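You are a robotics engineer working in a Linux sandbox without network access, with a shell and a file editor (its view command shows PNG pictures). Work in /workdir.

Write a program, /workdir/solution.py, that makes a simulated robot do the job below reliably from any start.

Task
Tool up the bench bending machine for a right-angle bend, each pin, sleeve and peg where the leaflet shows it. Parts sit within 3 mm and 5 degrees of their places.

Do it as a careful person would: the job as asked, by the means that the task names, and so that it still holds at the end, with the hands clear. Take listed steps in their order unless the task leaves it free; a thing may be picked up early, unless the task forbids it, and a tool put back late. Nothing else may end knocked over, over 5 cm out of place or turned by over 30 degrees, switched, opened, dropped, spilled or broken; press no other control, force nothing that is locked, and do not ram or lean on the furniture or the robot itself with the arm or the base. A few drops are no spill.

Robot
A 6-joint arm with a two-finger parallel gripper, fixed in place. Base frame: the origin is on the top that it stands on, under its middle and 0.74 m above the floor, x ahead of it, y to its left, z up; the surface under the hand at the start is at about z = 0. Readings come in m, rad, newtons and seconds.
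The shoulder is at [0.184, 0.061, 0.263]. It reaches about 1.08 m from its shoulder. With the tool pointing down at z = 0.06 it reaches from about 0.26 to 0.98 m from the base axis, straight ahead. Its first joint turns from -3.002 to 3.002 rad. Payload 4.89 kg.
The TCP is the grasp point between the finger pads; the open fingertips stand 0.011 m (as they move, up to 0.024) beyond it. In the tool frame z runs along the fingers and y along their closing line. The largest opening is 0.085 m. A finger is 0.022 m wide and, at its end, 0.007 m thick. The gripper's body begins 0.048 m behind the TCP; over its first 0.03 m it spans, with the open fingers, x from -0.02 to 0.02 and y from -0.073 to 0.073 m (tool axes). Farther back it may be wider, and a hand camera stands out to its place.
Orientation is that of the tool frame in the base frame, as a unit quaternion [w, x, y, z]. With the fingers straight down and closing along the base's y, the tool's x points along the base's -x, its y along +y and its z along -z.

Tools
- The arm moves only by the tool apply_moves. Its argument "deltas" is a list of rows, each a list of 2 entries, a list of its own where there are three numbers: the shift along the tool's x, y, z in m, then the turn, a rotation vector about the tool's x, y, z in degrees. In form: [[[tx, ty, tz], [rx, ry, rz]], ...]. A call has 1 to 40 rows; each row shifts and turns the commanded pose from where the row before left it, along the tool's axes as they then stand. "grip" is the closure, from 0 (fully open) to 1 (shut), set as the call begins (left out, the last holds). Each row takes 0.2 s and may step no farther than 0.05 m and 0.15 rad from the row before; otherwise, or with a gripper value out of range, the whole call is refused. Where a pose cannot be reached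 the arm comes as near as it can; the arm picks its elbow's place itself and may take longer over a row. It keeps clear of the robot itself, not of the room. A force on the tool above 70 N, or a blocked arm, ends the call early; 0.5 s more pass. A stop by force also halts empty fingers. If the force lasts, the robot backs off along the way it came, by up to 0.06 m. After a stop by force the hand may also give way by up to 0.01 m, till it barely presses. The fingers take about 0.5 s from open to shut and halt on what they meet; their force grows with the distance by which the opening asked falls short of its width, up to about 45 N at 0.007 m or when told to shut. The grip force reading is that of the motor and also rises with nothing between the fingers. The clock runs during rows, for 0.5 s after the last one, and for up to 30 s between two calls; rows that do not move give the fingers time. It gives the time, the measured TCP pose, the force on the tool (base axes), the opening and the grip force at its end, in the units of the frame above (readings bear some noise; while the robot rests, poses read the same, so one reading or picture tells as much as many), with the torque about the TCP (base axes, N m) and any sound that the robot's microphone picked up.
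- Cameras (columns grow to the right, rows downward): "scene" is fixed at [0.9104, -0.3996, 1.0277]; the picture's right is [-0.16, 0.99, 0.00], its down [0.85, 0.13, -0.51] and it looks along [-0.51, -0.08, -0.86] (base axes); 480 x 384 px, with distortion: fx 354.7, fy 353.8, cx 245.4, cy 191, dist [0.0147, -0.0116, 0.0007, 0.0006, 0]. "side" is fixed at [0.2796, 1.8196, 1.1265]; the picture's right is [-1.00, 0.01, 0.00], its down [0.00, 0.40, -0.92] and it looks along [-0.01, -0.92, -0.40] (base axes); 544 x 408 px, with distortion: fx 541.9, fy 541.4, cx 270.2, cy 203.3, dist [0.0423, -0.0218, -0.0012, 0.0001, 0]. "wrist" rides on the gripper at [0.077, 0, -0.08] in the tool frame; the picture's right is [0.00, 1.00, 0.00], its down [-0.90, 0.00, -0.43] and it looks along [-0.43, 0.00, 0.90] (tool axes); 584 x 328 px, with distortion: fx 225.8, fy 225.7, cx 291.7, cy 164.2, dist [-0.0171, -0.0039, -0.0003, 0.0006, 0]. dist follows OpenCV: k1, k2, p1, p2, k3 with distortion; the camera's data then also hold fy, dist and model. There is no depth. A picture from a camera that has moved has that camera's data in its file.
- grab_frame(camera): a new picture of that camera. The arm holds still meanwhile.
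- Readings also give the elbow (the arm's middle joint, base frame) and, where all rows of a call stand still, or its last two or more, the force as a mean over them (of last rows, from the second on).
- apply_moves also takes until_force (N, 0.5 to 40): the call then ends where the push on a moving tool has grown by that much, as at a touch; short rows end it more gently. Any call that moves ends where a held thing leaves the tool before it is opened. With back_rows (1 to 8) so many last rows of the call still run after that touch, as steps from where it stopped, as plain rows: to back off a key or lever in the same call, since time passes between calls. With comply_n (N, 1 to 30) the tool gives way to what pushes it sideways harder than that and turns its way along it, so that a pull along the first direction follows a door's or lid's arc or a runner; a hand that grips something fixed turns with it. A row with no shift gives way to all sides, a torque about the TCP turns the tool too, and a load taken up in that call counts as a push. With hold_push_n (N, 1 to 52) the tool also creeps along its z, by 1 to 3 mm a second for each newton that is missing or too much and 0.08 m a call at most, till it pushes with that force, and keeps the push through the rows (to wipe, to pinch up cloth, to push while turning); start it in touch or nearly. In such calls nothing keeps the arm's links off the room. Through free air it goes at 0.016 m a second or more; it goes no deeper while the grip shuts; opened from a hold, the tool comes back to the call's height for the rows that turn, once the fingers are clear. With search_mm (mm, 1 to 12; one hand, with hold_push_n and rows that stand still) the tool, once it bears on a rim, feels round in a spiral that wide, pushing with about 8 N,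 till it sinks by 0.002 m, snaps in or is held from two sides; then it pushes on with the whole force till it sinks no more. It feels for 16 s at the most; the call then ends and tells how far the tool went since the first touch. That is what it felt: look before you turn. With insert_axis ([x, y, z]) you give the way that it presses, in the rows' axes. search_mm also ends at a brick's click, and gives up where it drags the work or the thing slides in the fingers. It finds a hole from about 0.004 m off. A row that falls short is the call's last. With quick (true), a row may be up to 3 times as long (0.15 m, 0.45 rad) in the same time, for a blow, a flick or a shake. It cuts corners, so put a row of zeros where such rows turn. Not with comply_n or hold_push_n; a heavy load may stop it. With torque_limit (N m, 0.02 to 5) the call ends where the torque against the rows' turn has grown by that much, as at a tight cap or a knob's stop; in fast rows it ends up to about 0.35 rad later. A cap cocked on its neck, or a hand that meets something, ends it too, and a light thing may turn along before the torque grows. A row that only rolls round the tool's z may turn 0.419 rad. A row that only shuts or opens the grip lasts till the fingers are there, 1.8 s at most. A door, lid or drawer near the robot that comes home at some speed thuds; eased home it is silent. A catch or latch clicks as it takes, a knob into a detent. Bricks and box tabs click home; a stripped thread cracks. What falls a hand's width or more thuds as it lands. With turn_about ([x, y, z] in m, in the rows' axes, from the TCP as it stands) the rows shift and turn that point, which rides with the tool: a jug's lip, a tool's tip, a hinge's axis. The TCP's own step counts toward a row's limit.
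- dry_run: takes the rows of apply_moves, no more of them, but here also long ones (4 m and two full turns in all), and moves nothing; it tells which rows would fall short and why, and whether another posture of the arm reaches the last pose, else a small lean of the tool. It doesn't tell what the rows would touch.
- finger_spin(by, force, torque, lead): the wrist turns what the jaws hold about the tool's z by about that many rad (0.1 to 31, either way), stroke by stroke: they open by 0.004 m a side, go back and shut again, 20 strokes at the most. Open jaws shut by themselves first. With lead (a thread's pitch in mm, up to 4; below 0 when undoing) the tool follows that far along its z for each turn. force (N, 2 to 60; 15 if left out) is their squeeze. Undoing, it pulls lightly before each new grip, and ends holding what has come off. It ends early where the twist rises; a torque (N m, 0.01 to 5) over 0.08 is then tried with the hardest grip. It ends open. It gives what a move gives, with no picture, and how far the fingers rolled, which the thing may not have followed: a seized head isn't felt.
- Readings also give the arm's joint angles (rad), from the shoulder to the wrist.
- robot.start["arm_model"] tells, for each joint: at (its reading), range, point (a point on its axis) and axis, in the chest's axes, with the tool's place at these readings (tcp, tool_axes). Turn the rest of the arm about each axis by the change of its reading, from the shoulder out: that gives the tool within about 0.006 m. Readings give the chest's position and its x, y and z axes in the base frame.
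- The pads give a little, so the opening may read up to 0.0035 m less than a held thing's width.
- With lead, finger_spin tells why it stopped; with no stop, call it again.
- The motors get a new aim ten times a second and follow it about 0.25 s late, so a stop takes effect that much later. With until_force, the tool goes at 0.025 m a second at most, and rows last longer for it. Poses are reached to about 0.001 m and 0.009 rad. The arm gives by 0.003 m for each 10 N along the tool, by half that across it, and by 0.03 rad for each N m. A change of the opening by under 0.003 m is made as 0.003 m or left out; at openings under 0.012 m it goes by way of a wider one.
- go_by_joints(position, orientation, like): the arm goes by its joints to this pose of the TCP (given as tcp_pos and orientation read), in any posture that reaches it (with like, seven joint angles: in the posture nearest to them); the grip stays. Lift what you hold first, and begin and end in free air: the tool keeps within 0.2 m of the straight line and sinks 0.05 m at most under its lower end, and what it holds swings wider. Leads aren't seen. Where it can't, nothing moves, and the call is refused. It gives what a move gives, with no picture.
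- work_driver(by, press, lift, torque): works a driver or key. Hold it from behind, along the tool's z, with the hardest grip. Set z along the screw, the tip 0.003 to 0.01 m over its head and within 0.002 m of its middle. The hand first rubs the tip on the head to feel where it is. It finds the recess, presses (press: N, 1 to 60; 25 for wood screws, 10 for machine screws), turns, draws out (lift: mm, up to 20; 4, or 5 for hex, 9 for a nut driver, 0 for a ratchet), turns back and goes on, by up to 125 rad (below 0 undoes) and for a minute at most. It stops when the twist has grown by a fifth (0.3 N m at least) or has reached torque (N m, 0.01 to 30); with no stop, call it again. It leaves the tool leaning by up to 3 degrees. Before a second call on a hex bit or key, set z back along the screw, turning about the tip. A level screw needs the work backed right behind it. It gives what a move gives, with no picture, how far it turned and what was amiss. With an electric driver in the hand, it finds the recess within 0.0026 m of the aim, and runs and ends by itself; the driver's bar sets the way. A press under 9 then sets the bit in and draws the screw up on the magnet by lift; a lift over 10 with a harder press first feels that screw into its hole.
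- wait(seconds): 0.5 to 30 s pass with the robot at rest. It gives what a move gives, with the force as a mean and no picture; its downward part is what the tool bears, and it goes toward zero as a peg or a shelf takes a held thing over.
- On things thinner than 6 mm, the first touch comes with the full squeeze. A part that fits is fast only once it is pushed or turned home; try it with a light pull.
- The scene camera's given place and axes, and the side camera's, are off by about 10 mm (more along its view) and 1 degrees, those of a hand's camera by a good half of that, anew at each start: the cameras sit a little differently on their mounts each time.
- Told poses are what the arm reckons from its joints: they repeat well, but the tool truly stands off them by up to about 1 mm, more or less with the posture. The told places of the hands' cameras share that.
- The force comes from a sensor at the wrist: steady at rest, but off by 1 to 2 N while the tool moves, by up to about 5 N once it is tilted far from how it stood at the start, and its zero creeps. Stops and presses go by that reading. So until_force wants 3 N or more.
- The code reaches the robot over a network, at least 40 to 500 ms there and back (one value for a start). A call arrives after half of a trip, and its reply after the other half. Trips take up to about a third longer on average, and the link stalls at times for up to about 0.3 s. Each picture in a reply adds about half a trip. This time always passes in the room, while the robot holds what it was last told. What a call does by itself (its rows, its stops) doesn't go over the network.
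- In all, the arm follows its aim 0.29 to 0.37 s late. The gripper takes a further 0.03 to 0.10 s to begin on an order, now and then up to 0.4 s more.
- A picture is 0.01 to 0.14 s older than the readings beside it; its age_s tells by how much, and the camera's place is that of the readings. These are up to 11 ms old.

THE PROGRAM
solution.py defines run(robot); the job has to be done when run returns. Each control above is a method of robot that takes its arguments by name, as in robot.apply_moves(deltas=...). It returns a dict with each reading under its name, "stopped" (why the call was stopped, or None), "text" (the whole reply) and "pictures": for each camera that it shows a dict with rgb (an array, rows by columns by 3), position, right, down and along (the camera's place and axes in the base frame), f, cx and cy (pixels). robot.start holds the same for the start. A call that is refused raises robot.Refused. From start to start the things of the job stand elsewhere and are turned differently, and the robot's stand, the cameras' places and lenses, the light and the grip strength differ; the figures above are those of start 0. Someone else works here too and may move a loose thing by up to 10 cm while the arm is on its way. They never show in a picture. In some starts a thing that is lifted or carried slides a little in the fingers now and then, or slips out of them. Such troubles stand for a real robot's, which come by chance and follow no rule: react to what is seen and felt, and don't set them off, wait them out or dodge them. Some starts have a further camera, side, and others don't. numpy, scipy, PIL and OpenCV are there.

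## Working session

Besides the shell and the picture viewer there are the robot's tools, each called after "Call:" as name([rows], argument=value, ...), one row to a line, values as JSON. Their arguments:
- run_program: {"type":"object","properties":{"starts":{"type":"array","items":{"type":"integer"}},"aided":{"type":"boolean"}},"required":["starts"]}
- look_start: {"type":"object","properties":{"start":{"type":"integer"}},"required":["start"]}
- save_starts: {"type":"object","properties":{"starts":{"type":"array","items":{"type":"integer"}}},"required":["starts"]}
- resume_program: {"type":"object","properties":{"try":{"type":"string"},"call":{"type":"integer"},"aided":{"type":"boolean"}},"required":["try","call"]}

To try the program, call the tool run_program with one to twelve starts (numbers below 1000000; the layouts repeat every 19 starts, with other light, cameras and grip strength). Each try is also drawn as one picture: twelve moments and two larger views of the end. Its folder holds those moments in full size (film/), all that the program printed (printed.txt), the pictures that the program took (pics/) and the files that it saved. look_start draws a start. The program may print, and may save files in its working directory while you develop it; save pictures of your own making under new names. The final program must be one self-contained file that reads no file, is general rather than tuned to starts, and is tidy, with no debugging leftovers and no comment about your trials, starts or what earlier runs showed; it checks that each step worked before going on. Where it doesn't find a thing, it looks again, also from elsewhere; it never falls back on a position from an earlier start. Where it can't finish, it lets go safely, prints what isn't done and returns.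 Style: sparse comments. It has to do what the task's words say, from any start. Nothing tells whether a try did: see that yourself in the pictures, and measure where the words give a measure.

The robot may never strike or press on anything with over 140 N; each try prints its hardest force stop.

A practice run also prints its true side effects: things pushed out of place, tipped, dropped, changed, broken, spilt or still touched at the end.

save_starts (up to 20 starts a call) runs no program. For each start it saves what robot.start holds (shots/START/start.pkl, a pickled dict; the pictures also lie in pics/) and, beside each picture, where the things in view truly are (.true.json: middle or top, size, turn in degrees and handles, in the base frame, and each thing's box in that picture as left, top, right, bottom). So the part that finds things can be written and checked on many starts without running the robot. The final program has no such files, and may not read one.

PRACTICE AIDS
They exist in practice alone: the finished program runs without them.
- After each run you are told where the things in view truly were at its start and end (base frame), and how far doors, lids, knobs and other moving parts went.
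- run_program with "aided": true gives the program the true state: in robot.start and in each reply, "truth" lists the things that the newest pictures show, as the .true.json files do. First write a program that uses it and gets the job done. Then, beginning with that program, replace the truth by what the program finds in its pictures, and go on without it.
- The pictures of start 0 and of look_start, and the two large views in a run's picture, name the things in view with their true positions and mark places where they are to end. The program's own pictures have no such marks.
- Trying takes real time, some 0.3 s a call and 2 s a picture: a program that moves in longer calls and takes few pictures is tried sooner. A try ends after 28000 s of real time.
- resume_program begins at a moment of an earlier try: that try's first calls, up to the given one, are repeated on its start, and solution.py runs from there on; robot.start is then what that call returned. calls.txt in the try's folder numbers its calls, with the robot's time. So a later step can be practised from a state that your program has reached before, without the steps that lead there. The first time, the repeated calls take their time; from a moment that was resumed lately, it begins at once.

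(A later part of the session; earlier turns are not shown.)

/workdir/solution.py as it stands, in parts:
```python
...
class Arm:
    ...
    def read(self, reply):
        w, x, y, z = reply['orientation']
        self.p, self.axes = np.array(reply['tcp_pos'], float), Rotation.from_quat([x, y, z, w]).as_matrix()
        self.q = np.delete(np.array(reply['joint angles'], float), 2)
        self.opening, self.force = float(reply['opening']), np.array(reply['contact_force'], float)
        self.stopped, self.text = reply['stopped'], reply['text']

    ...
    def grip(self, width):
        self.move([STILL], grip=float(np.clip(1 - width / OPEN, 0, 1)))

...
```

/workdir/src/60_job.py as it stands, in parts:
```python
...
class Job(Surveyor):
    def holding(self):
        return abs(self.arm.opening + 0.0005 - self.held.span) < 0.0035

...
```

```bash
cd /workdir && md5sum solution.py tmp/final_v5.py && ls src dev && cat src/60_job.py
```

```text
9bea23a44ca8b4ec8b77ff69508183c2  solution.py
9bea23a44ca8b4ec8b77ff69508183c2  tmp/final_v5.py
dev:
anywhere.py
base.py
bias.py
bias2.py
blind.py
build.sh
cam.py
carry.py
col.py
cover.py
drops.py
ed.py
end.py
ends5.py
feas.py
findm.py
fit.py
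fit2.py
fit3.py
geo.py
grips.py
kin.py
leafs.py
lib.py
lost.py
lost2.py
lost3.py
merits.py
mont.py
moved.py
pegs.py
plans.py
probe.py
proud.py
proud2.py
proud3.py
recal.py
show.py
t_aided.py
t_survey.py
tilts.py
trace.py
x1.py
x10.py
x11.py
x2.py
x3.py
x4.py
x5.py
x6.py
x7.py
x8.py
x9.py

src:
00_head.py
10_arm.py
20_world.py
25_grasp.py
30_camera.py
40_parts.py
50_robot.py
60_job.py
# ---------------------------------------------------------------- the job

# The leaflet's steps. A slot's height is that of the part's middle; depth is how far it goes in or over.
Slot = namedtuple('Slot', 'step kind name place height depth')
SETUP = [Slot(0, PIN, 'in the centre of the turntable', (0, 0), 0.081, 0.030),
         Slot(0, PIN, 'front right in the turntable', (0.058, -0.058), 0.081, 0.030),
         Slot(0, PIN, 'in the left rail', (-0.138, -0.058), 0.081, 0.030),
         Slot(1, STOP, 'on the pin in the left rail', (-0.138, -0.058), 0.091, 0.048),
         Slot(1, ROLLER, 'on the front right pin', (0.058, -0.058), 0.087, 0.048),
         Slot(1, FORMER, 'on the centre pin', (0, 0), 0.087, 0.048),
         Slot(2, PEG, 'in the 90 degree hole', (0, 0.114), 0.074, 0.022)]
KINDS = (FORMER, PEG, STOP, ROLLER, PIN)
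SURE, LIKELY = 0.3, 0.17


class Pilot:
    """Moves the hand about the bench without touching anything, and takes pictures."""

    def __init__(self, robot):
        self.robot, self.arm, self.rng = robot, Arm(robot), np.random.default_rng(0)
        self.world, self.held, self.mount = None, None, np.zeros(6)
        self.eye = View(robot.start['pictures']['wrist'])
        self.eye.mask_hand(OPEN)

    def posture(self):
        q = inverse(*self.arm.aim, self.arm.q[4] < 0)
        return self.arm.q if np.isnan(q[0]) else q

    def route(self, start, goal, margin=0.015):
        """A free path that stays above the loose parts, except near its ends, and lifts no part needlessly high."""
        def height(q):
            return lowest(*forward(q), self.arm.opening, self.held)

        def room(q):
            return np.c_[self.world.clearance(q, self.arm.opening, self.held), margin + (height(q) - HEADROOM) / 4]

        first, last = room(np.array([start, goal])) - 0.001

        def free(q):
            need = np.minimum(first + 0.04 * norm(q - start)[:, None], last + 0.04 * norm(q - goal)[:, None])
            return np.all(room(q) >= np.minimum(need, margin), 1) & (np.sin(q[:, 4]) * np.sign(goal[4]) > 0.24)

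        def peak(path):
            return max(height(between(a, b)).max() for a, b in zip(path, path[1:]))

        best = find_path(start, goal, free, self.rng)
        for _ in range(5):
            if self.held and best and peak(best) > max(height(start), height(goal)) + 0.01:
                best = min(best, find_path(start, goal, free, self.rng) or best, key=peak)
        return best

    def travel(self, goal):
        if goal[4] * self.arm.q[4] < 0:
            self.flip_wrist(goal)
        for _ in range(3):
            path = self.route(self.posture(), goal)
            if path is None:
                self.rise(0.04)
            elif self.arm.follow([pose for a, b in zip(path, path[1:]) for pose in poses_along(a, b)]):
                return
            elif self.arm.stopped:
                raise Trouble('stopped on the way: %s' % self.arm.stopped)
        raise Trouble('no way there')

    def flip_wrist(self, goal):
        """Takes the wrist through its stretched posture, high up and clear of everything."""
        here = self.posture()
        middle = (here + goal) / 2
        options = np.clip(middle + self.rng.normal(0, [0.4, 0.3, 0.3, 0.4, 0, 0.3], (300, 6)), LOW, HIGH)
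        sweeps = np.repeat(options[:, None], 5, 1)
        sweeps[..., 4] = np.linspace(0.35, -0.35, 5) * np.sign(here[4])
        postures = sweeps.reshape(-1, 6)
        good = self.world.clearance(postures, self.arm.opening, self.held) > 0.06
        good &= (mast_gap(postures) > 0.03) & (forward(postures)[0][:, 2] > 0.3)
        for sweep in sorted(sweeps[good.reshape(-1, 5).all(1)], key=lambda sweep: norm(sweep[2] - middle))[:3]:
            self.travel(sweep[0])
            if self.arm.swing(sweep[-1]):
                return
        raise Trouble('the wrist would not turn over')

    def rise(self, height):
        """Goes straight up, as far as that is no tighter than where the hand is."""
        p, axes = self.arm.aim
        steps = p + np.linspace(0, height, 9)[:, None] * UP
        room = self.world.clearance(inverse(steps, np.tile(axes, (9, 1, 1)), self.arm.q[4] < 0),
                                    self.arm.opening, self.held)
        reached = np.argmin(np.r_[room > min(max(room[0], -0.02) - 0.001, 0.002), False])
        if reached > 1:
            self.arm.line(steps[reached - 1], until_force=20)

    def open_to(self, width):
        if abs(width - self.arm.opening) > 0.003:
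            if self.world.clearance(self.posture(), width)[0] < 0.004:
                self.rise(0.05)
            self.arm.grip(width)

    def snap(self):
        view = View(self.robot.grab_frame(camera='wrist')['pictures']['wrist'])
        view.mount(self.mount)
        view.mask_hand(self.arm.opening)
        view.mask_arm(self.arm.q)
        return view

    def viewpoints(self, aims, distances, count):
        """Free postures from which the hand camera looks at one of the aims, with the camera's place and axes."""
        rng = self.rng
        axes = tool_axes(rng.uniform(-np.pi, np.pi, count), rng.uniform(-0.6, 0.6, count),
                         rng.uniform(-0.35, 0.35, count))
        sight = apply(axes, unit(CAMERA_AXES[:, 2] - 0.15 * CAMERA_AXES[:, 1]))
        eyes = aims[rng.integers(len(aims), size=count)] - sight * rng.uniform(*distances, (count, 1))
        p = eyes - apply(axes, CAMERA_PLACE)
        q = inverse(p, axes, self.arm.q[4] < 0)
        facing = np.arctan2(*(self.world.machine.origin - AXIS)[1::-1])
        good = (np.abs(np.abs(q[:, 4]) - np.pi / 2) < 0.9) & (np.abs(q[:, 0] - facing) < 1.7) & (q[:, 0] > -2.2)
        good &= lowest(p, axes, OPEN) > HEADROOM + 0.01
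        good[good] = self.world.clearance(q[good], OPEN) > 0.02
        return q[good], eyes[good], axes[good] @ CAMERA_AXES

    def in_sight(self, q, eye, axes, points, skip):
        seen = self.eye.shows(self.eye.lens((points - eye) @ axes)) & (unit(eye - points)[:, 2] > 0.35)
        rays = string_of(points[seen] + 0.012 * unit(eye - points[seen]), eye + 0 * points[seen], 16)[:, :-2]
        centres, radii = body_balls(q)
        seen[seen] = ((self.world.gap(rays, skip).min(1) > -0.003)
                      & (rod_gap(centres, eye, points[seen, None]) > radii).all(1))
        return seen

    def look_at(self, spots, distances, count, need=1.0, skip=None):
        """Pictures that between them show the spots from several sides; from farther off if there is no room."""
        self.open_to(OPEN)
        q, eyes, axes = (each[:200] for each in self.viewpoints(spots, distances, 2500))
        if len(q) < 2 * count and distances[1] < 0.45:
            return self.look_at(spots, np.add(distances, 0.06), count, need, skip)
        if not len(q):
            return []
        rays = eyes[:, None] - spots
        seen = (np.array([self.in_sight(*option, spots, skip) for option in zip(q, eyes, axes)])
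                & (norm(rays) < 1.3 * distances[1]))
        seen = seen * np.clip((unit(rays)[..., 2] - 0.25) / 0.4, 0, 1) ** 2
        worth, postures, views = seen * need / norm(rays) * np.exp(-0.1 * norm(q - self.arm.q))[:, None], [], []
        for _ in range(count):
            k = np.argmax(worth.sum(1))
            postures.append(q[k])
            worth *= 1 - seen[k] * (0.6 + 0.4 * np.exp(-(norm(unit(rays) - unit(rays[k])) / 0.4) ** 2))
            worth *= np.minimum(norm((axes - axes[k]).reshape(-1, 9)) / 2 + norm(eyes - eyes[k]), 1)[:, None]
        while postures:
            goal = postures.pop(np.argmin(norm((np.array(postures) - self.arm.q) * [2, 1, 1, 1, 1, 0.7])))
            try:
                self.travel(goal)
            except Trouble:
                continue
            views.append(self.snap())
        return views


class Surveyor(Pilot):
    """Finds the machine and keeps track of the things around it."""

    def __init__(self, robot):
        super().__init__(robot)
        self.sightings, self.bench, self.faint = [], None, 0.08

    def finder(self, views, without=None):
        return Finder(views, self.world.without(without), self.bench)

    def learn(self, views):
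        """Improves the machine's place and the camera's mount from the holes in the pictures."""
        for view in views:
            view.mount(self.mount)
            found = sight_holes(view, self.world.machine, HOLES)
            if len(found) >= 4:
                self.sightings.append((view, *map(np.array, zip(*found))))
                self.world.machine, self.mount = calibrate(self.sightings, self.world.machine, self.mount)
        for view in views:
            view.mount(self.mount)

    def realign(self, views):
        """The arm's readings are off by an amount that changes with its posture; the machine's place follows it."""
        machine = self.world.machine
        shift = machine_shift(views, machine)
        for part in filter(self.slot_of, self.world.parts):
            part.centre = part.centre + shift
        self.world.machine = Frame(*(machine.origin + shift)[:2], machine.yaw)
        return shift

    def confirm_machine(self, guess):
        self.world, self.sightings, self.mount = World(guess), [], np.zeros(6)
        for view in self.look_at(guess.world(planar([-0.15, 0.15], [[-0.12], [0.12]], TOP).reshape(-1, 3)),
                                 (0.36, 0.46), 1):
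            _, frame = match_machine(view, guess.origin, 0.35, 0.003, np.radians(np.arange(0, 360, 3)))
            score, frame = match_machine(view, frame.origin, 0.22, 0.0015,
                                         frame.yaw + np.radians(np.arange(-3, 3.1, 0.5)))
            if score > 0.35:
                self.world.machine = frame
                self.learn([view])
        return self.sightings and len(self.sightings[0][1]) >= 7

    def find_machine(self):
        arm = self.arm
        arm.line(arm.p + UP * max(0.33 - arm.p[2], 0.005), step=0.04, grip=0.0)
        views = [View(picture) for picture in self.robot.start['pictures'].values()]
        bearing = np.arctan2(*(arm.p - AXIS)[1::-1])
        for aside in (0, 0.6, -0.6, 1.2, -1.2, None):
            guesses = [match_machine(view, (0.1, 0), 1.1, 0.004, np.radians(np.arange(0, 360, 3))) for view in views]
            for score, guess in sorted(guesses, key=lambda guess: -guess[0]):
                if score > 0.38 and self.confirm_machine(guess):
                    return
            if aside is not None:
                self.world = World(Frame(*(AXIS + rot(Z, bearing)[:, 0])[:2], bearing - np.pi / 2))
                q = inverse(rot(Z, bearing + aside) @ [0.45, 0, 0.12] + AXIS, tool_axes(bearing + aside + np.pi, 0.4))
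                if self.world.clearance(q, OPEN)[0] > 0:
                    self.travel(q)
                views = [self.snap()]
        raise Trouble('the machine is nowhere to be seen')

    def study_machine(self, distances, count):
        views = self.look_at(self.world.machine.world(planar(HOLES[:, 0], HOLES[:, 1], TOP)), distances, count)
        self.learn(views)
        return views

    def scan(self, near, distance, count):
        """Pictures of the bench around a place."""
        spots = bench_grid(self.world.machine, min(distance / 6, 0.05)).reshape(-1, 3)
        spots = spots[norm((spots - near)[:, :2]) < distance]
        spots[:, 2] = self.world.height(spots) + 0.015
        spots = spots[spots[:, 2] < 0.1]
        need = 1 + 2 * (norm((spots - near)[:, :2]) < 0.6 * distance)
        return self.look_at(spots, (0.36, 0.5) if distance > 0.25 else (0.25, 0.35), count, need)

    def survey(self):
        world = self.world
        views = self.study_machine((0.3, 0.4), 2)
        for _ in range(3):
            more = self.scan(world.machine.origin, 0.75, 9)
            views += more
            self.learn(more)
            for view in views:
                view.mount(self.mount)
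            self.bench = bench_tint(views, world.machine)
            if not world.leaflet:
                merit, leaflet = self.finder(views).leaflet()
                world.leaflet = leaflet if merit > SURE else None
            self.find_holder(views)
            if world.leaflet and world.holder:
                break
        world.ceiling = 0.085
        for kind in self.missing():
            merit, part = self.finder(views).seek(kind, False, world.machine.origin, 1)
            if merit > LIKELY:
                world.parts.append(part)
                if merit < SURE or abs(part.axis[2]) not in (0, 1):
                    self.examine(part)
        world.ceiling = 0
        self.study_machine((0.17, 0.25), 3)
        self.search(world.machine.origin, [0.75] * 2)

    def find_holder(self, views):
        known, self.world.holder = self.world.holder, None
        merit, holder = self.finder(views).holder()
        self.world.holder = holder if merit > 0.4 else known

    def missing(self):
        return [kind for kind in KINDS
                for _ in range(sum(slot.kind is kind for slot in SETUP)
                               - sum(part.kind is kind for part in self.world.parts))]

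    def examine(self, part):
        """Looks closely at a part from three sides; returns it as it is found there, or None."""
        line = part.centre + np.linspace(-0.5, 1, 4)[:, None] * part.half * part.axis
        line = line[line[:, 2] >= np.minimum(self.world.without(part).height(line), line[:, 2].max())]
        views = self.look_at(line, (0.17, 0.27), 3, skip=part)
        self.realign(views)
        self.world.parts.remove(part)
        if not views:
            return None
        finder = self.finder(views)
        merit, found = best_of([finder.refit(part), finder.seek(part.kind, True, part.centre, 0.05)])
        if merit > (0.2 if part.kind is PIN else LIKELY):
            self.world.parts.append(found)
            return found

    def recheck(self, views):
        """Examines the parts that seem to have left their places; returns whether there were any."""
        doubted = [part for part in self.world.parts
                   if any(view.shows(view.project(part.centre)) for view in views) and not self.slot_of(part)
                   and self.finder(views, part).misses(part, self.faint)]
        for part in doubted:
            found = self.examine(part)
            if found and norm(found.centre - part.centre) < 0.004:
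                self.faint -= 0.03  # a false alarm: the pictures are poor
        return bool(doubted)

    def search(self, near, distances=(0.17, 0.35, 0.75)):
        """Looks for missing parts in widening circles."""
        mirages = []
        for distance in distances:
            if not self.missing():
                return
            views = self.scan(near, distance, 3 + int(distance * 8))
            if not views:
                continue
            self.find_holder(views)
            self.recheck(views)
            for kind in self.missing():
                finder = self.finder(views)
                merit, part = finder.seek(kind, False, near, distance + 0.15, mirages)
                if merit < SURE:
                    merit, part = best_of([(merit, part), finder.seek(kind, True, near, distance + 0.15, mirages)])
                if merit > LIKELY:
                    self.world.parts.append(part)
                    if not self.examine(part):
                        mirages.append(part)

    def goal(self, slot):
        return Part(slot.kind, self.world.machine.world([*slot.place, slot.height]))

    def slot_of(self, part):
        for slot in SETUP:
            off = part.centre - self.goal(slot).centre
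            if slot.kind is part.kind and norm(off[:2]) < 0.003 and abs(off[2]) < 0.0025 and abs(part.axis[2]) > 0.997:
                return slot

    def loose(self, kind):
        return [part for part in self.world.parts if part.kind is kind and not self.slot_of(part)]


class Job(Surveyor):
    def holding(self):
        return abs(self.arm.opening + 0.0005 - self.held.span) < 0.0035

    def approach(self, part, grasp):
        """Goes to the start of a grasp and returns the part as seen from there, or None if things have moved."""
        self.open_to(grasp.width)
        self.travel(grasp.entry)
        view = self.snap()
        finder = self.finder([view], part)
        if self.recheck([view]):
            return None
        if not finder.shows(part):
            return part
        return finder.fit(part, 0.002 * np.eye(3)[:2], [] if part.upright() else [0.05 * UP])

    def pick(self, part, grasp):
        arm = self.arm
        p, axes = grasp.way[-1]
        if not arm.follow(grasp.way[1:], 0.02, until_force=6):
            arm.follow(grasp.way[:1], 0.02, until_force=20)
            raise Trouble('something is in the way of the fingers')
        arm.settle(p, axes, grasp.held.centre)
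        self.held = part.seen_from(arm.p, arm.axes).clamped(grasp.held.span)
        self.held.axis *= np.sign(self.held.axis @ grasp.held.axis)
        arm.grip(0)
        gripped = self.holding()
        if not gripped or not arm.follow(grasp.way[1::-1], 0.02, until_force=35) and self.holding():
            self.held = None
            arm.grip(grasp.width)
            arm.follow(grasp.way[:1], 0.02, until_force=20)
            raise Trouble('it does not come free' if gripped else 'the fingers missed')
        self.world.parts.remove(part)
        if arm.stopped:
            raise Trouble('it slipped out of the fingers')

    def check_grip(self, view, doubt):
        """Sees how the part sits between the pads."""
        if not self.holding():
            raise Trouble('it slipped out of the fingers')
        p, axes = self.arm.p, self.arm.axes
        seen = self.finder([view]).in_hand(self.held.moved(p, axes), np.cross(axes[:, 1], UP), doubt)
        self.held.centre = seen.seen_from(p, axes).centre

    def lower(self, place, depth):
        """Lowers the held part on to or into its place; returns whether it is there or far enough in."""
        arm, (seat, axes) = self.arm, place.way[-1]
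        above = seat + (depth + 0.006) * UP
        if arm.line(above, axes, until_force=6):
            arm.settle(above, axes, self.held.centre - self.held.half * self.held.axis)
            arm.line(arm.aim[0] - (depth + (0.006 if place.short else 0.008)) * UP, until_force=7)
        if not depth:
            return arm.p[2] - seat[2] < 0.03
        for force, options in ((10, {'search_mm': 5}), (30, {})):
            left = arm.p[2] - seat[2]
            if self.holding() and left > 0.003 and left < depth + (0.008 if options else -0.005):
                arm.press(force, **options)
        return arm.p[2] - seat[2] < depth / 2

    def put(self, goal, place, depth):
        arm = self.arm
        for attempt in range(2):
            self.travel(place.entry)
            view = self.snap()
            self.check_grip(view, attempt > 0)
            goal.centre = goal.centre + self.realign([view])
            options = places(self.world, self.held, goal, depth, place.entry, 0.009)
            if not options:
                break
            place = min(options, key=lambda option: norm(turn_between(option.way[0][1], place.way[0][1])))
            if norm(turn_between(arm.axes, place.way[0][1])) > 0.05:
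                self.travel(place.entry)
            there = self.lower(place, depth)
            if not self.holding():
                raise Trouble('it slipped out of the fingers')
            if there:
                left = self.held.moved(*place.way[-1])
                arm.grip(place.width)
                self.held = None
                self.world.parts.append(
                    Part(goal.kind, goal.centre, left.axis * ([1, 1, 0] if not goal.upright() else UP)))
                arm.line(arm.aim[0] * [1, 1, 0] + (place.way[0][0][2] + 0.015) * UP)
                return self.world.parts[-1]
            arm.line(arm.aim[0] * [1, 1, 0] + place.way[0][0][2] * UP, until_force=40)
        raise Trouble('it would not go in')

    def set_down(self):
        """Puts the held part on a free spot of the bench."""
        held = self.held
        spots = free_spots(self.world, held.moved(*self.arm.aim))
        for (axis, height), spot in itertools.product(stances(held) + [(UP, held.half)], spots):
            goal = Part(held.kind, spot + height * UP, axis)
            for place in places(self.world, held, goal, 0, self.posture())[:1]:
                return self.put(goal, place, 0)
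        raise Trouble('there is nowhere to put it')

    def press_home(self, part):
        """Pushes a part that stands in its hole down with the shut fingertips; returns by how much it stays proud."""
        yaw, lean, flip = map(np.ravel, np.meshgrid(
            np.arange(24) * np.pi / 12, np.radians([-20, -10, 0, 10, 20]), [False, True]))
        axes = tool_axes(yaw, lean)
        top = part.centre + part.half * UP
        p = top - tip_reach(0) * axes[..., 2] + 0.011 * np.abs(np.sin(lean))[:, None] * UP
        ways = np.stack([p + 0.035 * UP, p], 1)
        q = inverse(ways[:, 0], axes, flip)
        cost = strain(q) + 3 * np.abs(lean) + 0.1 * norm(q - self.arm.q)
        cost[way_clearance(self.world, ways, axes, flip, 0, part) < 0.004] = np.inf
        if np.isinf(cost.min()):
            raise Trouble('the fingertips cannot get at it')
        k = np.argmin(cost)
        self.open_to(0)
        self.travel(q[k])
        self.arm.line(p[k] - 0.002 * UP, until_force=7)
        for give in (0, 0.00012, 0.00012):  # a side load would leave the part cocked
            self.arm.press(48, give)
        proud = self.arm.p[2] - p[k, 2]
        self.arm.line(self.arm.p + 0.04 * UP)
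        return proud

    def in_hole(self, part, slot):
        off = part.centre - self.goal(slot).centre
        return not part.kind.bore and part.axis[2] > 0.98 and norm(off[:2]) < 0.005 and off[2] < slot.depth - 0.004

    def verify(self, part):
        """Checks a part that was just put down, more closely if the first look leaves a doubt."""
        finder = self.finder([self.snap()], part)
        seen = finder.fit(part, 0.002 * np.eye(3), [] if part.upright() else [0.05 * UP])
        if not finder.shows(part) or finder.merit(seen) < LIKELY or norm(seen.centre - part.centre) > 0.0025:
            self.examine(part)

    def advance(self, slot, tries):
        """One step towards filling a slot; each try that failed before leads to another grasp."""
        world, goal = self.world, self.goal(slot)
        loose = self.loose(slot.kind)
        for part in loose:
            if self.in_hole(part, slot) and tries % 3 < 2:
                self.press_home(part)
                self.examine(part)
                raise Trouble('it did not look seated')
        loose.sort(key=lambda part: -world.gap(part.centre[None] + 0.03 * UP, part)[0] - (part.centre[2] > 0.06))
        first = tries // 2 % max(len(loose), 1)
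        for part in loose[first:] + loose[:first]:
            steps = list(itertools.islice(plan_steps(world, part, goal, slot.depth, self.rng), 1 + tries))
            if steps:
                break
        else:
            for part in loose:
                self.examine(part)
            raise Trouble('it cannot be taken' if loose else 'it was not found')
        stop, grasp, place = steps[-1]
        seen = self.approach(part, grasp)
        if not seen:
            return
        shift, spin = seen.centre - part.centre, rot(Z, np.arcsin(np.cross(part.axis, seen.axis)[2]))
        part.centre, part.axis = seen.centre, seen.axis
        if norm(shift) > 0.004 or spin[0, 0] < 0.995:
            return
        way = [(part.centre + spin @ (p + shift - part.centre), spin @ axes) for p, axes in grasp.way]
        self.arm.follow(way[:1], 0.02)
        try:
            self.pick(part, grasp._replace(way=way))
        except Trouble:
            if not self.held:
                self.examine(part)
            raise
        part = self.put(stop, place, slot.depth if stop is goal else 0)
        if stop is goal and slot.kind is PEG and abs(self.press_home(part)) > 0.002:
            self.examine(part)
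        else:
            self.verify(part)

    def let_go(self):
        """Ends with empty fingers; what they still hold is put on the bench."""
        for _ in range(3):
            if self.held:
                self.arm.rest()
            if self.held and self.holding():
                try:
                    self.rise(0.05)
                    self.verify(self.set_down())
                except Trouble as trouble:
                    print('Putting a part down: %s' % trouble)
        if self.held:
            if self.holding():
                self.arm.line(self.arm.p * [1, 1, 0], until_force=6)
            self.held = None
            self.arm.grip(min(self.arm.opening + 0.02, OPEN))
            self.rise(0.1)

    def open_slots(self):
        filled = [self.slot_of(part) for part in self.world.parts]
        return [slot for slot in SETUP if slot not in filled]

    def inspect(self):
        """Looks over what sits on the machine; what is not in its place counts as loose again."""
        seated = [part for part in self.world.parts if self.slot_of(part) and part.kind is not PIN]
        views = seated and self.look_at(
            np.array([part.centre + (part.half + 0.002) * UP for part in seated]), (0.2, 0.3), 3)
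        self.realign(views)
        for part in seated if views else ():
            finder = self.finder(views, part)
            seen = finder.fit(part, 0.002 * np.eye(3))
            if finder.merit(seen) < LIKELY or not self.slot_of(seen):
                self.examine(part)

    def fill(self, slot):
        failures, in_a_row, searches = 0, 0, 0
        for _ in range(20):
            if slot not in self.open_slots() or failures > 11 or searches > 2:
                return
            missing = len(self.missing())
            try:
                self.advance(slot, in_a_row)
                in_a_row = 0
            except Trouble as trouble:
                print('The %s %s: %s' % (slot.kind.name, slot.name, trouble))
                failures, in_a_row = failures + 1, in_a_row + 1
            near = self.arm.p
            self.let_go()
            if len(self.missing()) > missing or slot in self.open_slots() and not self.loose(slot.kind):
                self.search(near)
                searches += not self.loose(slot.kind)

    def work(self):
        self.find_machine()
        self.survey()
        for _ in range(2):
            for slot in SETUP:
                if not any(other.place == slot.place and other.step < slot.step for other in self.open_slots()):
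                    self.fill(slot)
            self.inspect()
            if not self.open_slots():
                return

    def withdraw(self):
        if self.sightings:
            self.let_go()
            self.rise(0.1)


def run(robot):
    job = Job(robot)
    for stage in (job.work, job.withdraw):
        try:
            stage()
        except Trouble as trouble:
            print('Stopped: %s' % trouble)
    for slot in job.open_slots() if job.world else SETUP:
        print('Not done: %s %s' % (slot.kind.name, slot.name))
```

```bash
cd /workdir && cat src/00_head.py src/50_robot.py && grep -n "def tip_reach" -A8 src/*.py && cat dev/build.sh && cat dev/ends5.py
```

```text
"""Tool up the bench bending machine for a 90 degree bend, as its leaflet shows."""
import copy
import heapq
import itertools
from collections import namedtuple
from functools import cached_property

import cv2
import numpy as np
from scipy.ndimage import map_coordinates
from scipy.optimize import least_squares
from scipy.spatial.transform import Rotation

# The machine, in its own frame: origin under the turntable, y towards the angle labels.
TOP = 0.072
HOLE_DEPTH = 0.030
HOLES = np.array(
    [(x, y, 0.0117) for x in (-0.058, 0, 0.058) for y in (-0.058, 0, 0.058)]
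    + [(x, y, 0.0117) for x in (-0.138, 0.138) for y in (0.074, 0.030, -0.014, -0.058, -0.102)]
    + [(0.114 * np.cos(a), 0.114 * np.sin(a), 0.005) for a in np.radians([45, 90, 135])])

UP = np.array([0.0, 0.0, 1.0])
DOWN = np.diag([-1.0, 1.0, -1.0])
X, Y, Z = 0, 1, 2


class Trouble(Exception):
    """A step did not work out."""


def norm(v):
    return np.sqrt(np.einsum('...i,...i', v, v))


def unit(v):
    v = np.asarray(v, float)
    return v / norm(v)[..., None]


def rot(axis, angle):
    angle = np.asarray(angle, float)
    i, j = (axis + 1) % 3, (axis + 2) % 3
    m = np.zeros(angle.shape + (3, 3))
    m[..., axis, axis] = 1
    m[..., i, i] = m[..., j, j] = np.cos(angle)
    m[..., j, i] = np.sin(angle)
    m[..., i, j] = -np.sin(angle)
    return m


def apply(m, v):
    return np.einsum('...ij,...j->...i', m, v)


def turn(rotvec):
    return cv2.Rodrigues(np.asarray(rotvec, float))[0]


def turn_between(a, b):
    return Rotation.from_matrix(a.T @ b).as_rotvec()


def tool_axes(yaw, lean=0.0, roll=0.0):
    """Fingers down and closing level; a positive lean raises the camera's side."""
    return rot(Z, yaw) @ DOWN @ rot(Y, -np.asarray(lean)) @ rot(X, roll)


class Frame:
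    """A place and heading on the bench."""

    def __init__(self, x, y, yaw):
        self.origin, self.yaw, self.axes = np.array([x, y, 0.0]), yaw, rot(Z, yaw)

    def world(self, points):
        return np.asarray(points, float) @ self.axes.T + self.origin

    def local(self, points):
        return (np.asarray(points, float) - self.origin) @ self.axes


# ---------------------------------------------------------------- driving the robot

STILL = [[0, 0, 0], [0, 0, 0]]


class Arm:
    """Keeps track of the commanded pose, from which the rows of a move count."""

    def __init__(self, robot):
        self.robot = robot
        self.read(robot.start)
        self.aim = self.p, self.axes

    def read(self, reply):
        w, x, y, z = reply['orientation']
        self.p, self.axes = np.array(reply['tcp_pos'], float), Rotation.from_quat([x, y, z, w]).as_matrix()
        self.q = np.delete(np.array(reply['joint angles'], float), 2)
        self.opening, self.force = float(reply['opening']), np.array(reply['contact_force'], float)
        self.stopped, self.text = reply['stopped'], reply['text']

    def move(self, rows, **options):
        try:
            self.read(self.robot.apply_moves(deltas=rows, **options))
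        except self.robot.Refused as refusal:
            raise Trouble('a move was refused: %s' % refusal)

    def rows(self, poses, step, swing):
        rows, (p, axes) = [], self.aim
        for next_p, next_axes in poses:
            rotvec = turn_between(axes, next_axes)
            count = int(max(norm(next_p - p) / step, norm(rotvec) / swing)) + 1
            for k in range(count):
                shift = (axes @ turn(rotvec * k / count)).T @ (next_p - p) / count
                rows.append([shift.tolist(), np.degrees(rotvec / count).tolist()])
            p, axes = next_p, next_axes
        return rows

    def follow(self, poses, step=0.045, swing=0.14, **options):
        """Runs through the poses; False if the arm stopped or fell short."""
        rows = self.rows(poses, step, swing)
        for first in range(0, len(rows), 40):
            self.move(rows[first:first + 40], **options)
            if self.stopped or 'out of reach' in self.text:
                self.aim = self.p, self.axes
                return False
        self.aim = poses[-1]
        if norm(self.p - self.aim[0]) > 0.0025 or norm(turn_between(self.axes, self.aim[1])) > 0.015:
            self.aim = self.p, self.axes
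        return True

    def line(self, p, axes=None, step=0.02, **options):
        return self.follow([(np.array(p, float), self.aim[1] if axes is None else axes)], step, 0.08, **options)

    def settle(self, p, axes, point):
        """Nudges the aim until a point that rides with the tool is where the pose would put it."""
        for _ in range(3):
            miss = p + axes @ point - self.p - self.axes @ point
            if norm(miss) < 0.0004 or not self.line(self.aim[0] + 0.7 * miss):
                break

    def grip(self, width):
        self.move([STILL], grip=float(np.clip(1 - width / OPEN, 0, 1)))

    def rest(self):
        self.move([STILL])

    def press(self, force, give=0.0, **options):
        """Pushes straight down, whichever way the hand leans; it yields to a side load by give (m per N)."""
        aside = [(self.axes.T @ (self.force * [give, give, 0]) / 6).tolist(), [0, 0, 0]] if give else STILL
        self.move([aside] * 6 + [STILL] * 2, hold_push_n=force, insert_axis=(-self.axes[2]).tolist(), **options)
        self.aim = self.p, self.axes

    def swing(self, q):
        p, axes = forward(q)
        x, y, z, w = Rotation.from_matrix(axes).as_quat().tolist()
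        try:
            self.read(self.robot.go_by_joints(position=p.tolist(), orientation=[w, x, y, z],
                                              like=np.insert(q, 2, 0).tolist()))
        except self.robot.Refused:
            return False
        self.aim = (p, axes) if norm(self.p - p) < 0.0025 else (self.p, self.axes)
        if self.stopped:
            raise Trouble('stopped on the way: %s' % self.stopped)
        return self.q[4] * q[4] > 0


def poses_along(a, b, step=0.04, swing=0.12):
    """Tool poses on the straight way between two postures, one to a row, easing in and out."""
    q = np.linspace(a, b, 60)
    p, axes = forward(q)
    turns = Rotation.from_matrix(np.swapaxes(axes[:-1], 1, 2) @ axes[1:]).magnitude()
    effort = np.r_[0, np.cumsum(np.max([norm(np.diff(p, axis=0)) / step, turns / swing,
                                        np.abs(np.diff(q, axis=0)).max(1) / 0.16], 0))]
    paces = np.r_[0.4, np.ones(int(effort[-1])), 0.4]
    share = np.interp(np.cumsum(paces) / paces.sum() * effort[-1], effort, np.linspace(0, 1, 60))
    return list(zip(*forward(a + share[:, None] * (b - a))))


src/10_arm.py:51:def tip_reach(opening):
src/10_arm.py-52-    return 0.0105 + 0.0571 * (np.sqrt(1 - ((opening / 2 - 0.005) / 0.0571) ** 2) - 0.754)
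src/10_arm.py-53-
src/10_arm.py-54-
src/10_arm.py-55-def hand_balls(opening):
src/10_arm.py-56-    """Balls (x, y, z, r) that cover the gripper and its camera, in the tool frame."""
src/10_arm.py-57-    e, h = tip_reach(opening), opening / 2
src/10_arm.py-58-    side = [(x, h + 0.004, e - 0.004, 0.004) for x in (-0.007, 0, 0.007)]
src/10_arm.py-59-    side += [(x, h + 0.005, e - 0.012, 0.005) for x in (-0.006, 0.006)]
#!/bin/bash
cd /workdir; cat src/[0-9]*.py "$@" > solution.py; python3 -m py_compile solution.py && wc -l solution.py
import numpy as np
# centre pin, former, front right pin, roller, rail pin, stop sleeve, peg (true end x, y in mm)
D={1:'308 -514 308 -514 288 -435 287 -435 457 -533 456 -534 252 -612',2:'176 -544 176 -543 177 -462 177 -462 314 -601 314 -601 94 -624',
3:'191 -509 191 -510 192 -427 191 -427 330 -566 330 -567 110 -590',4:'147 -527 147 -528 160 -446 159 -446 276 -604 276 -604 56 -596',
5:'100 -507 101 -507 105 -425 105 -424 235 -572 235 -573 14 -583',6:'81 -614 81 -613 96 -533 96 -533 207 -694 207 -694 -13 -679',
7:'283 -519 283 -519 267 -438 266 -438 430 -547 430 -547 220 -614',8:'183 -506 183 -506 175 -425 175 -425 326 -549 327 -549 110 -594',
9:'477 -128 477 -128 412 -78 412 -79 607 -53 607 -53 492 -242',10:'244 -506 244 -506 236 -424 236 -424 387 -549 387 -549 170 -594',
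11:'315 366 315 366 247 320 247 320 283 513 283 513 427 346',12:'170 -537 170 -536 179 -456 180 -455 301 -610 301 -610 80 -608',
13:'183 -465 183 -465 169 -384 169 -384 328 -499 328 -499 115 -557',14:'316 -459 317 -459 302 -379 302 -379 462 -492 462 -492 250 -552',
15:'232 -423 233 -423 215 -343 215 -343 380 -450 379 -450 170 -519',16:'194 -528 194 -528 187 -447 187 -447 337 -572 337 -572 121 -616',
17:'188 -539 189 -539 186 -457 186 -457 328 -593 328 -593 109 -622',18:'259 -404 259 -404 249 -322 248 -323 403 -443 403 -444 188 -494',
19:'132 -619 132 -619 137 -537 137 -537 266 -684 267 -684 45 -694',20:'309 -514 309 -514 288 -435 288 -435 458 -534 458 -534 252 -613'}
N=np.array([0,0,58-58j,58-58j,-138-58j,-138-58j,114j]); N=N-N.mean(); out=[]
for k,s in D.items():
    a=np.array(s.split(),float); z=a[::2]+1j*a[1::2]; z=z-z.mean(); r=(z*N.conj()).sum(); out.append(round(float(abs(z-N*r/abs(r)).max()),1))
print(out)
```

```bash
cd /workdir && cat src/25_grasp.py && ls -t | head -30
```

```text
# ---------------------------------------------------------------- grasps

# way: tool poses from free air to the grasp or place; entry: the posture at its beginning.
Grasp = namedtuple('Grasp', 'cost way entry width held')
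Place = namedtuple('Place', 'cost way entry width short')
PAD_WIDTH, PAD_LENGTH = 0.022, 0.0375
HEADROOM = 0.09
TIP_ROOM = 0.009 * UP  # heights are well known, so fingertips may come close to what lies under them


def purchase(held):
    """Length of the line along which the pads bear on a part, given in the tool frame."""
    low, high, radius = held.kind.stack[-1]
    line = held.centre + np.arange(low + 0.001, high - 0.0009, 0.001)[:, None] * held.axis
    behind = tip_reach(2 * radius) - line[:, 2]
    return 0.001 * np.sum((np.abs(line[:, 0]) < PAD_WIDTH / 2) & (behind > 0) & (behind < PAD_LENGTH))


def lowest(p, axes, opening, held=None):
    balls = np.vstack([hand_balls(opening)] + ([held.balls()] if held else []))
    return p[..., 2] + (axes[..., 2, :] @ balls[:, :3].T - balls[:, 3]).min(-1)


def way_clearance(world, ways, axes, flip, opening, skip=None):
    """Least clearance along each of the polylines, which the tool follows without turning."""
    line = np.concatenate([
        string_of(ways[:, k], ways[:, k + 1], int(norm(ways[:, k] - ways[:, k + 1]).max(initial=0) / 0.012) + 2)
        for k in range(ways.shape[1] - 1)], 1)
    q = inverse(line, np.broadcast_to(axes[:, None], line.shape + (3,)), np.reshape(flip, (-1, 1)))
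    smooth = np.abs(np.diff(q, axis=1)).max((1, 2)) < 0.3
    room = np.full(len(ways), -1.0)
    room[smooth] = world.clearance(q[smooth].reshape(-1, 6), opening, skip=skip).reshape(-1, line.shape[1]).min(1)
    return room


def comes_free(world, part, shifts):
    """Whether the part, shifted from shifts[:, 1] on to shifts[:, 0], runs into nothing."""
    balls = part.balls()
    gaps = (world.gap(string_of(shifts[:, 1], shifts[:, 0], 12)[:, :, None] + balls[:, :3], part) - balls[:, 3]).min(-1)
    return gaps.min(1) > np.minimum(gaps[:, 0] - 0.0005, 0.001)


def strain(q):
    """Cost of awkward postures."""
    near_limit = 0.15 * np.maximum(np.abs(q[..., 5]) - 2, 0) + 0.5 * np.maximum(0.6 - np.abs(np.sin(q[..., 4])), 0)
    return near_limit + 0.3 * np.maximum(0.9 - q[..., 2], 0) + 0.5 * (q[..., 4] < 0)


def shortfall(clearance):
    return 1.5 * np.clip(1 - clearance / 0.012, 0, 1) ** 2


def holds(part, axes):
    """A few distinct ways for the part to lie between the pads: (cost, part in the tool frame)."""
    low, high, radius = part.kind.stack[-1]
    axis = axes.T @ part.axis
    across, hand = np.cross(axis, [0, 1, 0]), hand_balls(2 * radius)
    hand = hand[hand[:, 2] < -0.04]
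    ranked = []
    for along, off in itertools.product(np.arange(high + 0.018, max(low, high - 0.05) - 0.012, -0.003),
                                        np.arange(-0.018, 0.019, 0.002)):
        held = Part(part.kind, [0, 0, 0.007] - along * axis - off * across, axis)
        bearing = purchase(held)
        if bearing > 0.0085:
            cost = 2.5 * max(1 - bearing / min(high - low - 0.001, 0.03), 0) ** 2 + 25 * abs(off) + 2 * (high - along)
            ranked.append((cost, along, off, held))
    floor, chosen = lowest(np.zeros(3), axes, 2 * radius), []
    for cost, along, off, held in sorted(ranked, key=lambda hold: hold[0]):
        if (floor + (part.centre - axes @ held.centre)[2] > 0.002 and len(chosen) < 8
                and all(norm(held.centre - other.centre) > 0.0045 for _, other in chosen)
                and (held.gap(hand[:, :3]) - hand[:, 3]).min() > 0.004):
            chosen.append((cost, held))
    return chosen


def grasps(world, part, price, lift):
    """Yields ways to take a part, best first; price is that of the part's axis in the tool frame."""
    if part.upright():
        headings = [np.radians(np.arange(0, 360, 7.5))]
    else:
        headings = np.arctan2(part.axis[1], part.axis[0]) + np.array([[0], [np.pi]])
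    options = []
    for yaws, lean in itertools.product(headings, np.radians(np.arange(-60, 68, 7.5))):
        axes = tool_axes(yaws[0], lean)
        extra = price(axes.T @ part.axis) + 0.5 * abs(lean)
        if np.isfinite(extra):
            options += [(cost + extra, yaw, lean, flip, held)
                        for cost, held in holds(part, axes) for yaw in yaws for flip in (False, True)]
    if not options:
        return
    cost, yaw, lean, flip, held = map(np.array, zip(*options))
    axes, shut = tool_axes(yaw, lean), 2 * part.radius
    p = part.centre - apply(axes, np.array([h.centre for h in held]))
    cost = cost + strain(inverse(p, axes, flip))
    order, found = np.argsort(cost)[:np.isfinite(cost).sum()], []
    while len(order) or found:
        if found and (not len(order) or found[0].cost < cost[order[0]]):
            yield found.pop(0)
            continue
        chunk, order = order[:120], order[120:]
        chunk = chunk[world.clearance(inverse(p[chunk], axes[chunk], flip[chunk]), shut, skip=part) > 0.001]
        for spare, extra in ((0.024, 0), (0.012, 0.25)):
            width = min(shut + spare, OPEN)
            k = chunk[world.clearance(inverse(p[chunk], axes[chunk], flip[chunk]), width, skip=part) > 0.0015]
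            for penalty, share, slant in ((0, 1, 0), (0.05, 1, 1), (0.1, 1, 0.5),
                                          (0.4, 0.5, 0), (0.45, 0.5, 1), (0.5, 0.5, 0.5)):
                raised, back = p[k] + lift * UP, unit((1 - slant) * UP - slant * axes[k, :, 2])
                rise = share * np.maximum(HEADROOM - lowest(raised, axes[k], width), 0.04) / np.maximum(back[:, 2], 0.6)
                ways = np.stack([raised + back * rise[:, None], raised, p[k]], 1)
                good = ((way_clearance(world, ways, axes[k], flip[k], width, part) > 0.0015)
                        & comes_free(world, part, ways - p[k, None]))
                ways, done, k = ways[good], k[good], k[~good]
                tight = shortfall(way_clearance(world, ways[:, ::2] + TIP_ROOM, axes[done], flip[done], width, part))
                found += [Grasp(cost[i] + extra + penalty + more, [(point, axes[i]) for point in way],
                                inverse(way[0], axes[i], flip[i]), width, held[i])
                          for i, way, more in zip(done, ways, tight)]
        found.sort(key=lambda grasp: grasp.cost)


def pinches(world, part, rng):
    """Yields grasps for a part in a tight place: any bit of it, by its sides or its ends, roomiest first."""
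    grips = [(2 * radius, (low + high) / 2, (high - low) / 2 - 0.003, 0) for low, high, radius in part.kind.stack]
    grips += [(2 * part.half, 0, part.kind.stack[0][2] - 0.003, 1)] * int(abs(part.axis[2]) < 0.4)
    world = world.including(part)
    world.leaflet_margin = 0.002
    heading, found = np.arctan2(part.axis[1], part.axis[0]), []
    for (shut, middle, extent, endwise), spare, side, flip in itertools.product(
            grips, (0.007, 0.016), (0, np.pi), (False, True)):
        width, x = min(shut + spare, OPEN), rng.uniform(-1, 1, (400, 8))
        for spread in (0.3, 0.2, 0.15, 0.1, 0.05, 0):
            skew, lean, roll, along, around, forth, aside, deep = x.T
            axes = tool_axes(heading + side + endwise * np.pi / 2 + skew * (1.6 if part.upright() else 0.3),
                             1.45 * lean, 0.3 * roll)
            spoke = (np.cos(2 * around)[:, None] * rot(Z, heading)[:, 1] + np.sin(2 * around)[:, None] * UP
                     if endwise else part.axis)
            on_pad = planar(0.009 * forth, aside * (spare / 2 - 0.002), tip_reach(shut) - 0.0075 - 0.0045 * deep)
            p = part.centre + (middle + extent * along)[:, None] * spoke - apply(axes, on_pad)
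            q = inverse(p, axes, flip)
            room = np.minimum(world.clearance(q, width), world.clearance(q, shut, skip=part))
            cost = np.nan_to_num(0.3 * strain(q)) + 0.2 * (roll ** 2 + skew ** 2 - deep) - 500 * np.minimum(room, 0.003)
            x = np.clip(np.repeat(x[np.argsort(cost)[:10]], 10, 0) + rng.normal(0, spread, (100, 8)), -1, 1)
            found += [(cost[k], p[k], axes[k], flip, width, shut) for k in np.argsort(cost)[:1] if room[k] > 0.0008]
    for cost, p, axes, flip, width, shut in sorted(found, key=lambda pinch: pinch[0]):
        pulls = p + 0.001 * UP - unit(axes[:, 2] * [1, 1, 0]) * [[0], [0.03], [0.06], [0.09]]
        ways = np.array([(pulled + length * back, pulled, p) for length in (0.09, 0.05) for pulled in pulls
                         for back in unit(string_of(-axes[:, 2], UP, 3))])
        ways = ways[comes_free(world, part, ways - p)
                    & comes_free(world, part, ways[:, 1:] - p - 0.001 * UP * [[1], [0]])]
        for way in ways[way_clearance(world, ways, np.tile(axes, (len(ways), 1, 1)), flip, width) > 0.0005][:1]:
            yield Grasp(cost, [(point, axes) for point in way], inverse(way[0], axes, flip), width,
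                        part.seen_from(p, axes).clamped(shut))


def places(world, held, goal, depth, near, slack=0.006):
    """Ways to set a held part down as goal, turned any way about the vertical; best first."""
    across = unit(np.cross(held.axis, [1, 0, 0] if abs(held.axis[1]) > 0.7 else [0, 1, 0]))
    own = np.c_[across, np.cross(held.axis, across), held.axis]
    spins = rot(Z, np.radians(np.arange(0, 360, 10)))
    if goal.upright():
        axes = spins @ np.diag([1, 1, 1] if goal.axis[2] > 0 else [1, -1, -1]) @ own.T
    else:
        axes = np.vstack([spins @ rot(Y, np.pi / 2) @ rot(Z, spin) for spin in (0, np.pi)]) @ own.T
    shut, flip = held.span, near[4] < 0
    width = min(shut + 0.014, OPEN)
    p = goal.centre - axes @ held.centre
    short = np.maximum((TOP if depth else 0) + 0.0015 - lowest(p, axes, shut), 0)
    ways = p[:, None] + planar(depth + 0.04, depth + 0.008, short)[..., None] * UP
    room = np.minimum(way_clearance(world, ways[:, ::2], axes, flip, width),
                      world.clearance(inverse(ways[:, 2], axes, flip), shut))
    entries = inverse(ways[:, 0], axes, flip)
    cost = strain(entries) + 0.1 * norm(entries - near) + 150 * short
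    cost += shortfall(world.clearance(inverse(ways[:, 2] + TIP_ROOM, axes, flip), width))
    return [Place(cost[k], [(point, axes[k]) for point in ways[k]], entries[k], width, short[k])
            for k in np.argsort(cost) if room[k] > 0.0003 and short[k] < slack]


def plan_transfer(world, part, goal, depth):
    """Yields pairs of grasp and place that bring a part to its goal."""
    def price(axis):
        lean = np.arctan2(axis[0], -axis[2])
        if goal.axis[2] < -0.7:
            lean = np.arctan2(-axis[0], axis[2])
        elif goal.axis[2] < 0.7:
            lean = -abs(abs(lean) - np.pi / 2)
        return 0.4 * abs(lean) + 0.5 * lean ** 2 if -0.95 < lean < 1.2 else np.inf

    rest = world.without(part)
    foot = part.centre - part.half * part.axis * np.sign(part.axis[2])
    lift = 0.006 + np.clip(rest.height(foot) - foot[2], 0, 0.05) * (abs(part.axis[2]) > 0.9)
    twins = [Part(part.kind, part.centre, end * part.axis) for end in ((1,) if part.kind is PEG else (1, -1))]
    streams = [grasps(rest.including(twin), twin, price, lift) for twin in twins]
    known, pairs = {}, []
    for grasp in heapq.merge(*streams, key=lambda grasp: grasp.cost):
        while pairs and pairs[0][0] < grasp.cost + 0.3:
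            yield pairs.pop(0)
        key = id(grasp.held), grasp.entry[4] < 0
        if known.get(key, True):
            known[key] = options = places(rest, grasp.held, goal, depth, grasp.entry)
            pairs += [(grasp.cost + place.cost, grasp, place) for place in options[:1]]
            pairs.sort(key=lambda pair: pair[0])
    yield from pairs


def free_spots(world, part):
    """Places with room all round, in different areas of the bench; nearest and roomiest first."""
    (x0, y0), (x1, y1) = BENCH
    spots = world.machine.world(planar(np.arange(x0 + 0.14, x1 - 0.1, 0.02),
                                       np.arange(y0 + 0.13, y1 - 0.1, 0.02)[:, None], 0.012).reshape(-1, 3))
    worth = np.minimum(world.gap(spots, part, -1), 0.1) - 0.08 * norm(spots - part.centre)
    worth -= 0.2 * np.maximum(abs(norm(spots - AXIS) - 0.62) - 0.1, 0)
    for apart in (0.07, 0.22) * 4:
        best = spots[np.argmax(worth)]
        yield best * [1, 1, 0]
        worth[norm(spots - best) < apart] = -1


def stances(part):
    """Ways to park a part on the bench: its axis and the height of its middle."""
    standing, lying, inverted = (UP, part.half), ((1, 0, 0), part.radius), (-UP, part.half)
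    return [lying, inverted] if part.kind is PEG else [standing, lying]


def plan_steps(world, part, goal, depth, rng):
    """Yields (goal, grasp, place) for the next transfer: straight to the goal, or first to a free spot."""
    def detours(grasp, stop):
        tried = []
        for place in places(rest, grasp.held, stop, 0, grasp.entry):
            left = grasp.held.moved(place.way[-1][0] - place.short * UP, place.way[-1][1])
            if all(left.axis @ other < 0.4 for other in tried):
                tried.append(left.axis)
                onward = next(plan_transfer(rest.including(left), left, goal, depth), (np.inf,))[0]
                if onward < 2.1 or left.axis[2] < -0.7:
                    yield left, grasp, place
                elif np.isfinite(onward):
                    fallback.append((onward + 2, left, grasp, place))

    def second_best():
        fallback.sort(key=lambda step: step[0])
        while fallback:
            yield fallback.pop(0)[1:]

    rest, fallback = world.without(part), []
    for cost, grasp, place in itertools.islice(plan_transfer(world, part, goal, depth), 6):
        if cost < 3.5:
            yield goal, grasp, place
        else:
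            fallback.append((cost, goal, grasp, place))
    stops = [Part(part.kind, spot + height * UP, axis)
             for (axis, height), spot in itertools.product(stances(part), free_spots(world, part))
             if axis[2] > -0.7 or part.axis[2] < -0.7 and norm(spot - part.centre) > 0.15]
    for stop in stops:
        for _, grasp, _ in itertools.islice(plan_transfer(world, part, stop, 0), 1):
            yield from detours(grasp, stop)
    yield from second_best()
    for grasp in itertools.islice(pinches(world, part, rng), 4):
        for stop in stops:
            if stop.upright() == part.upright():
                yield from itertools.islice(detours(grasp, stop), 1)
        yield from second_best()


__pycache__
solution.py
runs
dev
tmp
src
shots
pics
start0
```

```bash
cd /workdir && grep -n "Kind(" src/*.py && python3 - <<'E'
s=open('src/60_job.py').read()
s=s.replace('''    def pick(self, part, grasp):
''','''    def clasp(self):
        """Shuts the fingers on the part. Empty ones stop early, since the tips reach farther as they shut."""
        if self.held.span > 0.025:
            self.arm.grip(self.held.span - 0.008)
        if self.arm.opening > self.held.span - 0.005:
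            self.arm.grip(0)
        return self.holding()

    def pick(self, part, grasp):
''',1)
assert '''        arm.grip(0)
        gripped = self.holding()
''' in s
s=s.replace('''        arm.grip(0)
        gripped = self.holding()
''','''        gripped = self.clasp()
''',1)
open('src/60_job.py','w').write(s)
E
dev/build.sh && diff tmp/final_v5.py solution.py; cp solution.py tmp/final_v6.py; md5sum solution.py
```

```text
src/20_world.py:15:PIN = Kind('pin', ((-0.039, 0.039, 0.0098),), 0, 0.002,
src/20_world.py:17:STOP = Kind('stop sleeve', ((-0.019, 0.019, 0.019),), 0.0115, 0.001,
src/20_world.py:19:ROLLER = Kind('bright roller', ((-0.015, 0.015, 0.019),), 0.0115, 0.001,
src/20_world.py:21:FORMER = Kind('large former', ((-0.015, 0.015, 0.029),), 0.0115, 0.001,
src/20_world.py:23:PEG = Kind('angle peg', ((-0.024, -0.002, 0.004), (-0.002, 0.005, 0.008), (0.005, 0.024, 0.011)), 0, 0.005, redness)
1911 solution.py
1671a1672,1679
>     def clasp(self):
>         """Shuts the fingers on the part. Empty ones stop early, since the tips reach farther as they shut."""
>         if self.held.span > 0.025:
>             self.arm.grip(self.held.span - 0.008)
>         if self.arm.opening > self.held.span - 0.005:
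>             self.arm.grip(0)
>         return self.holding()
> 
1681,1682c1689
<         arm.grip(0)
<         gripped = self.holding()
---
>         gripped = self.clasp()
69adee19563d3decce01b176e1f65c9f  solution.py
```

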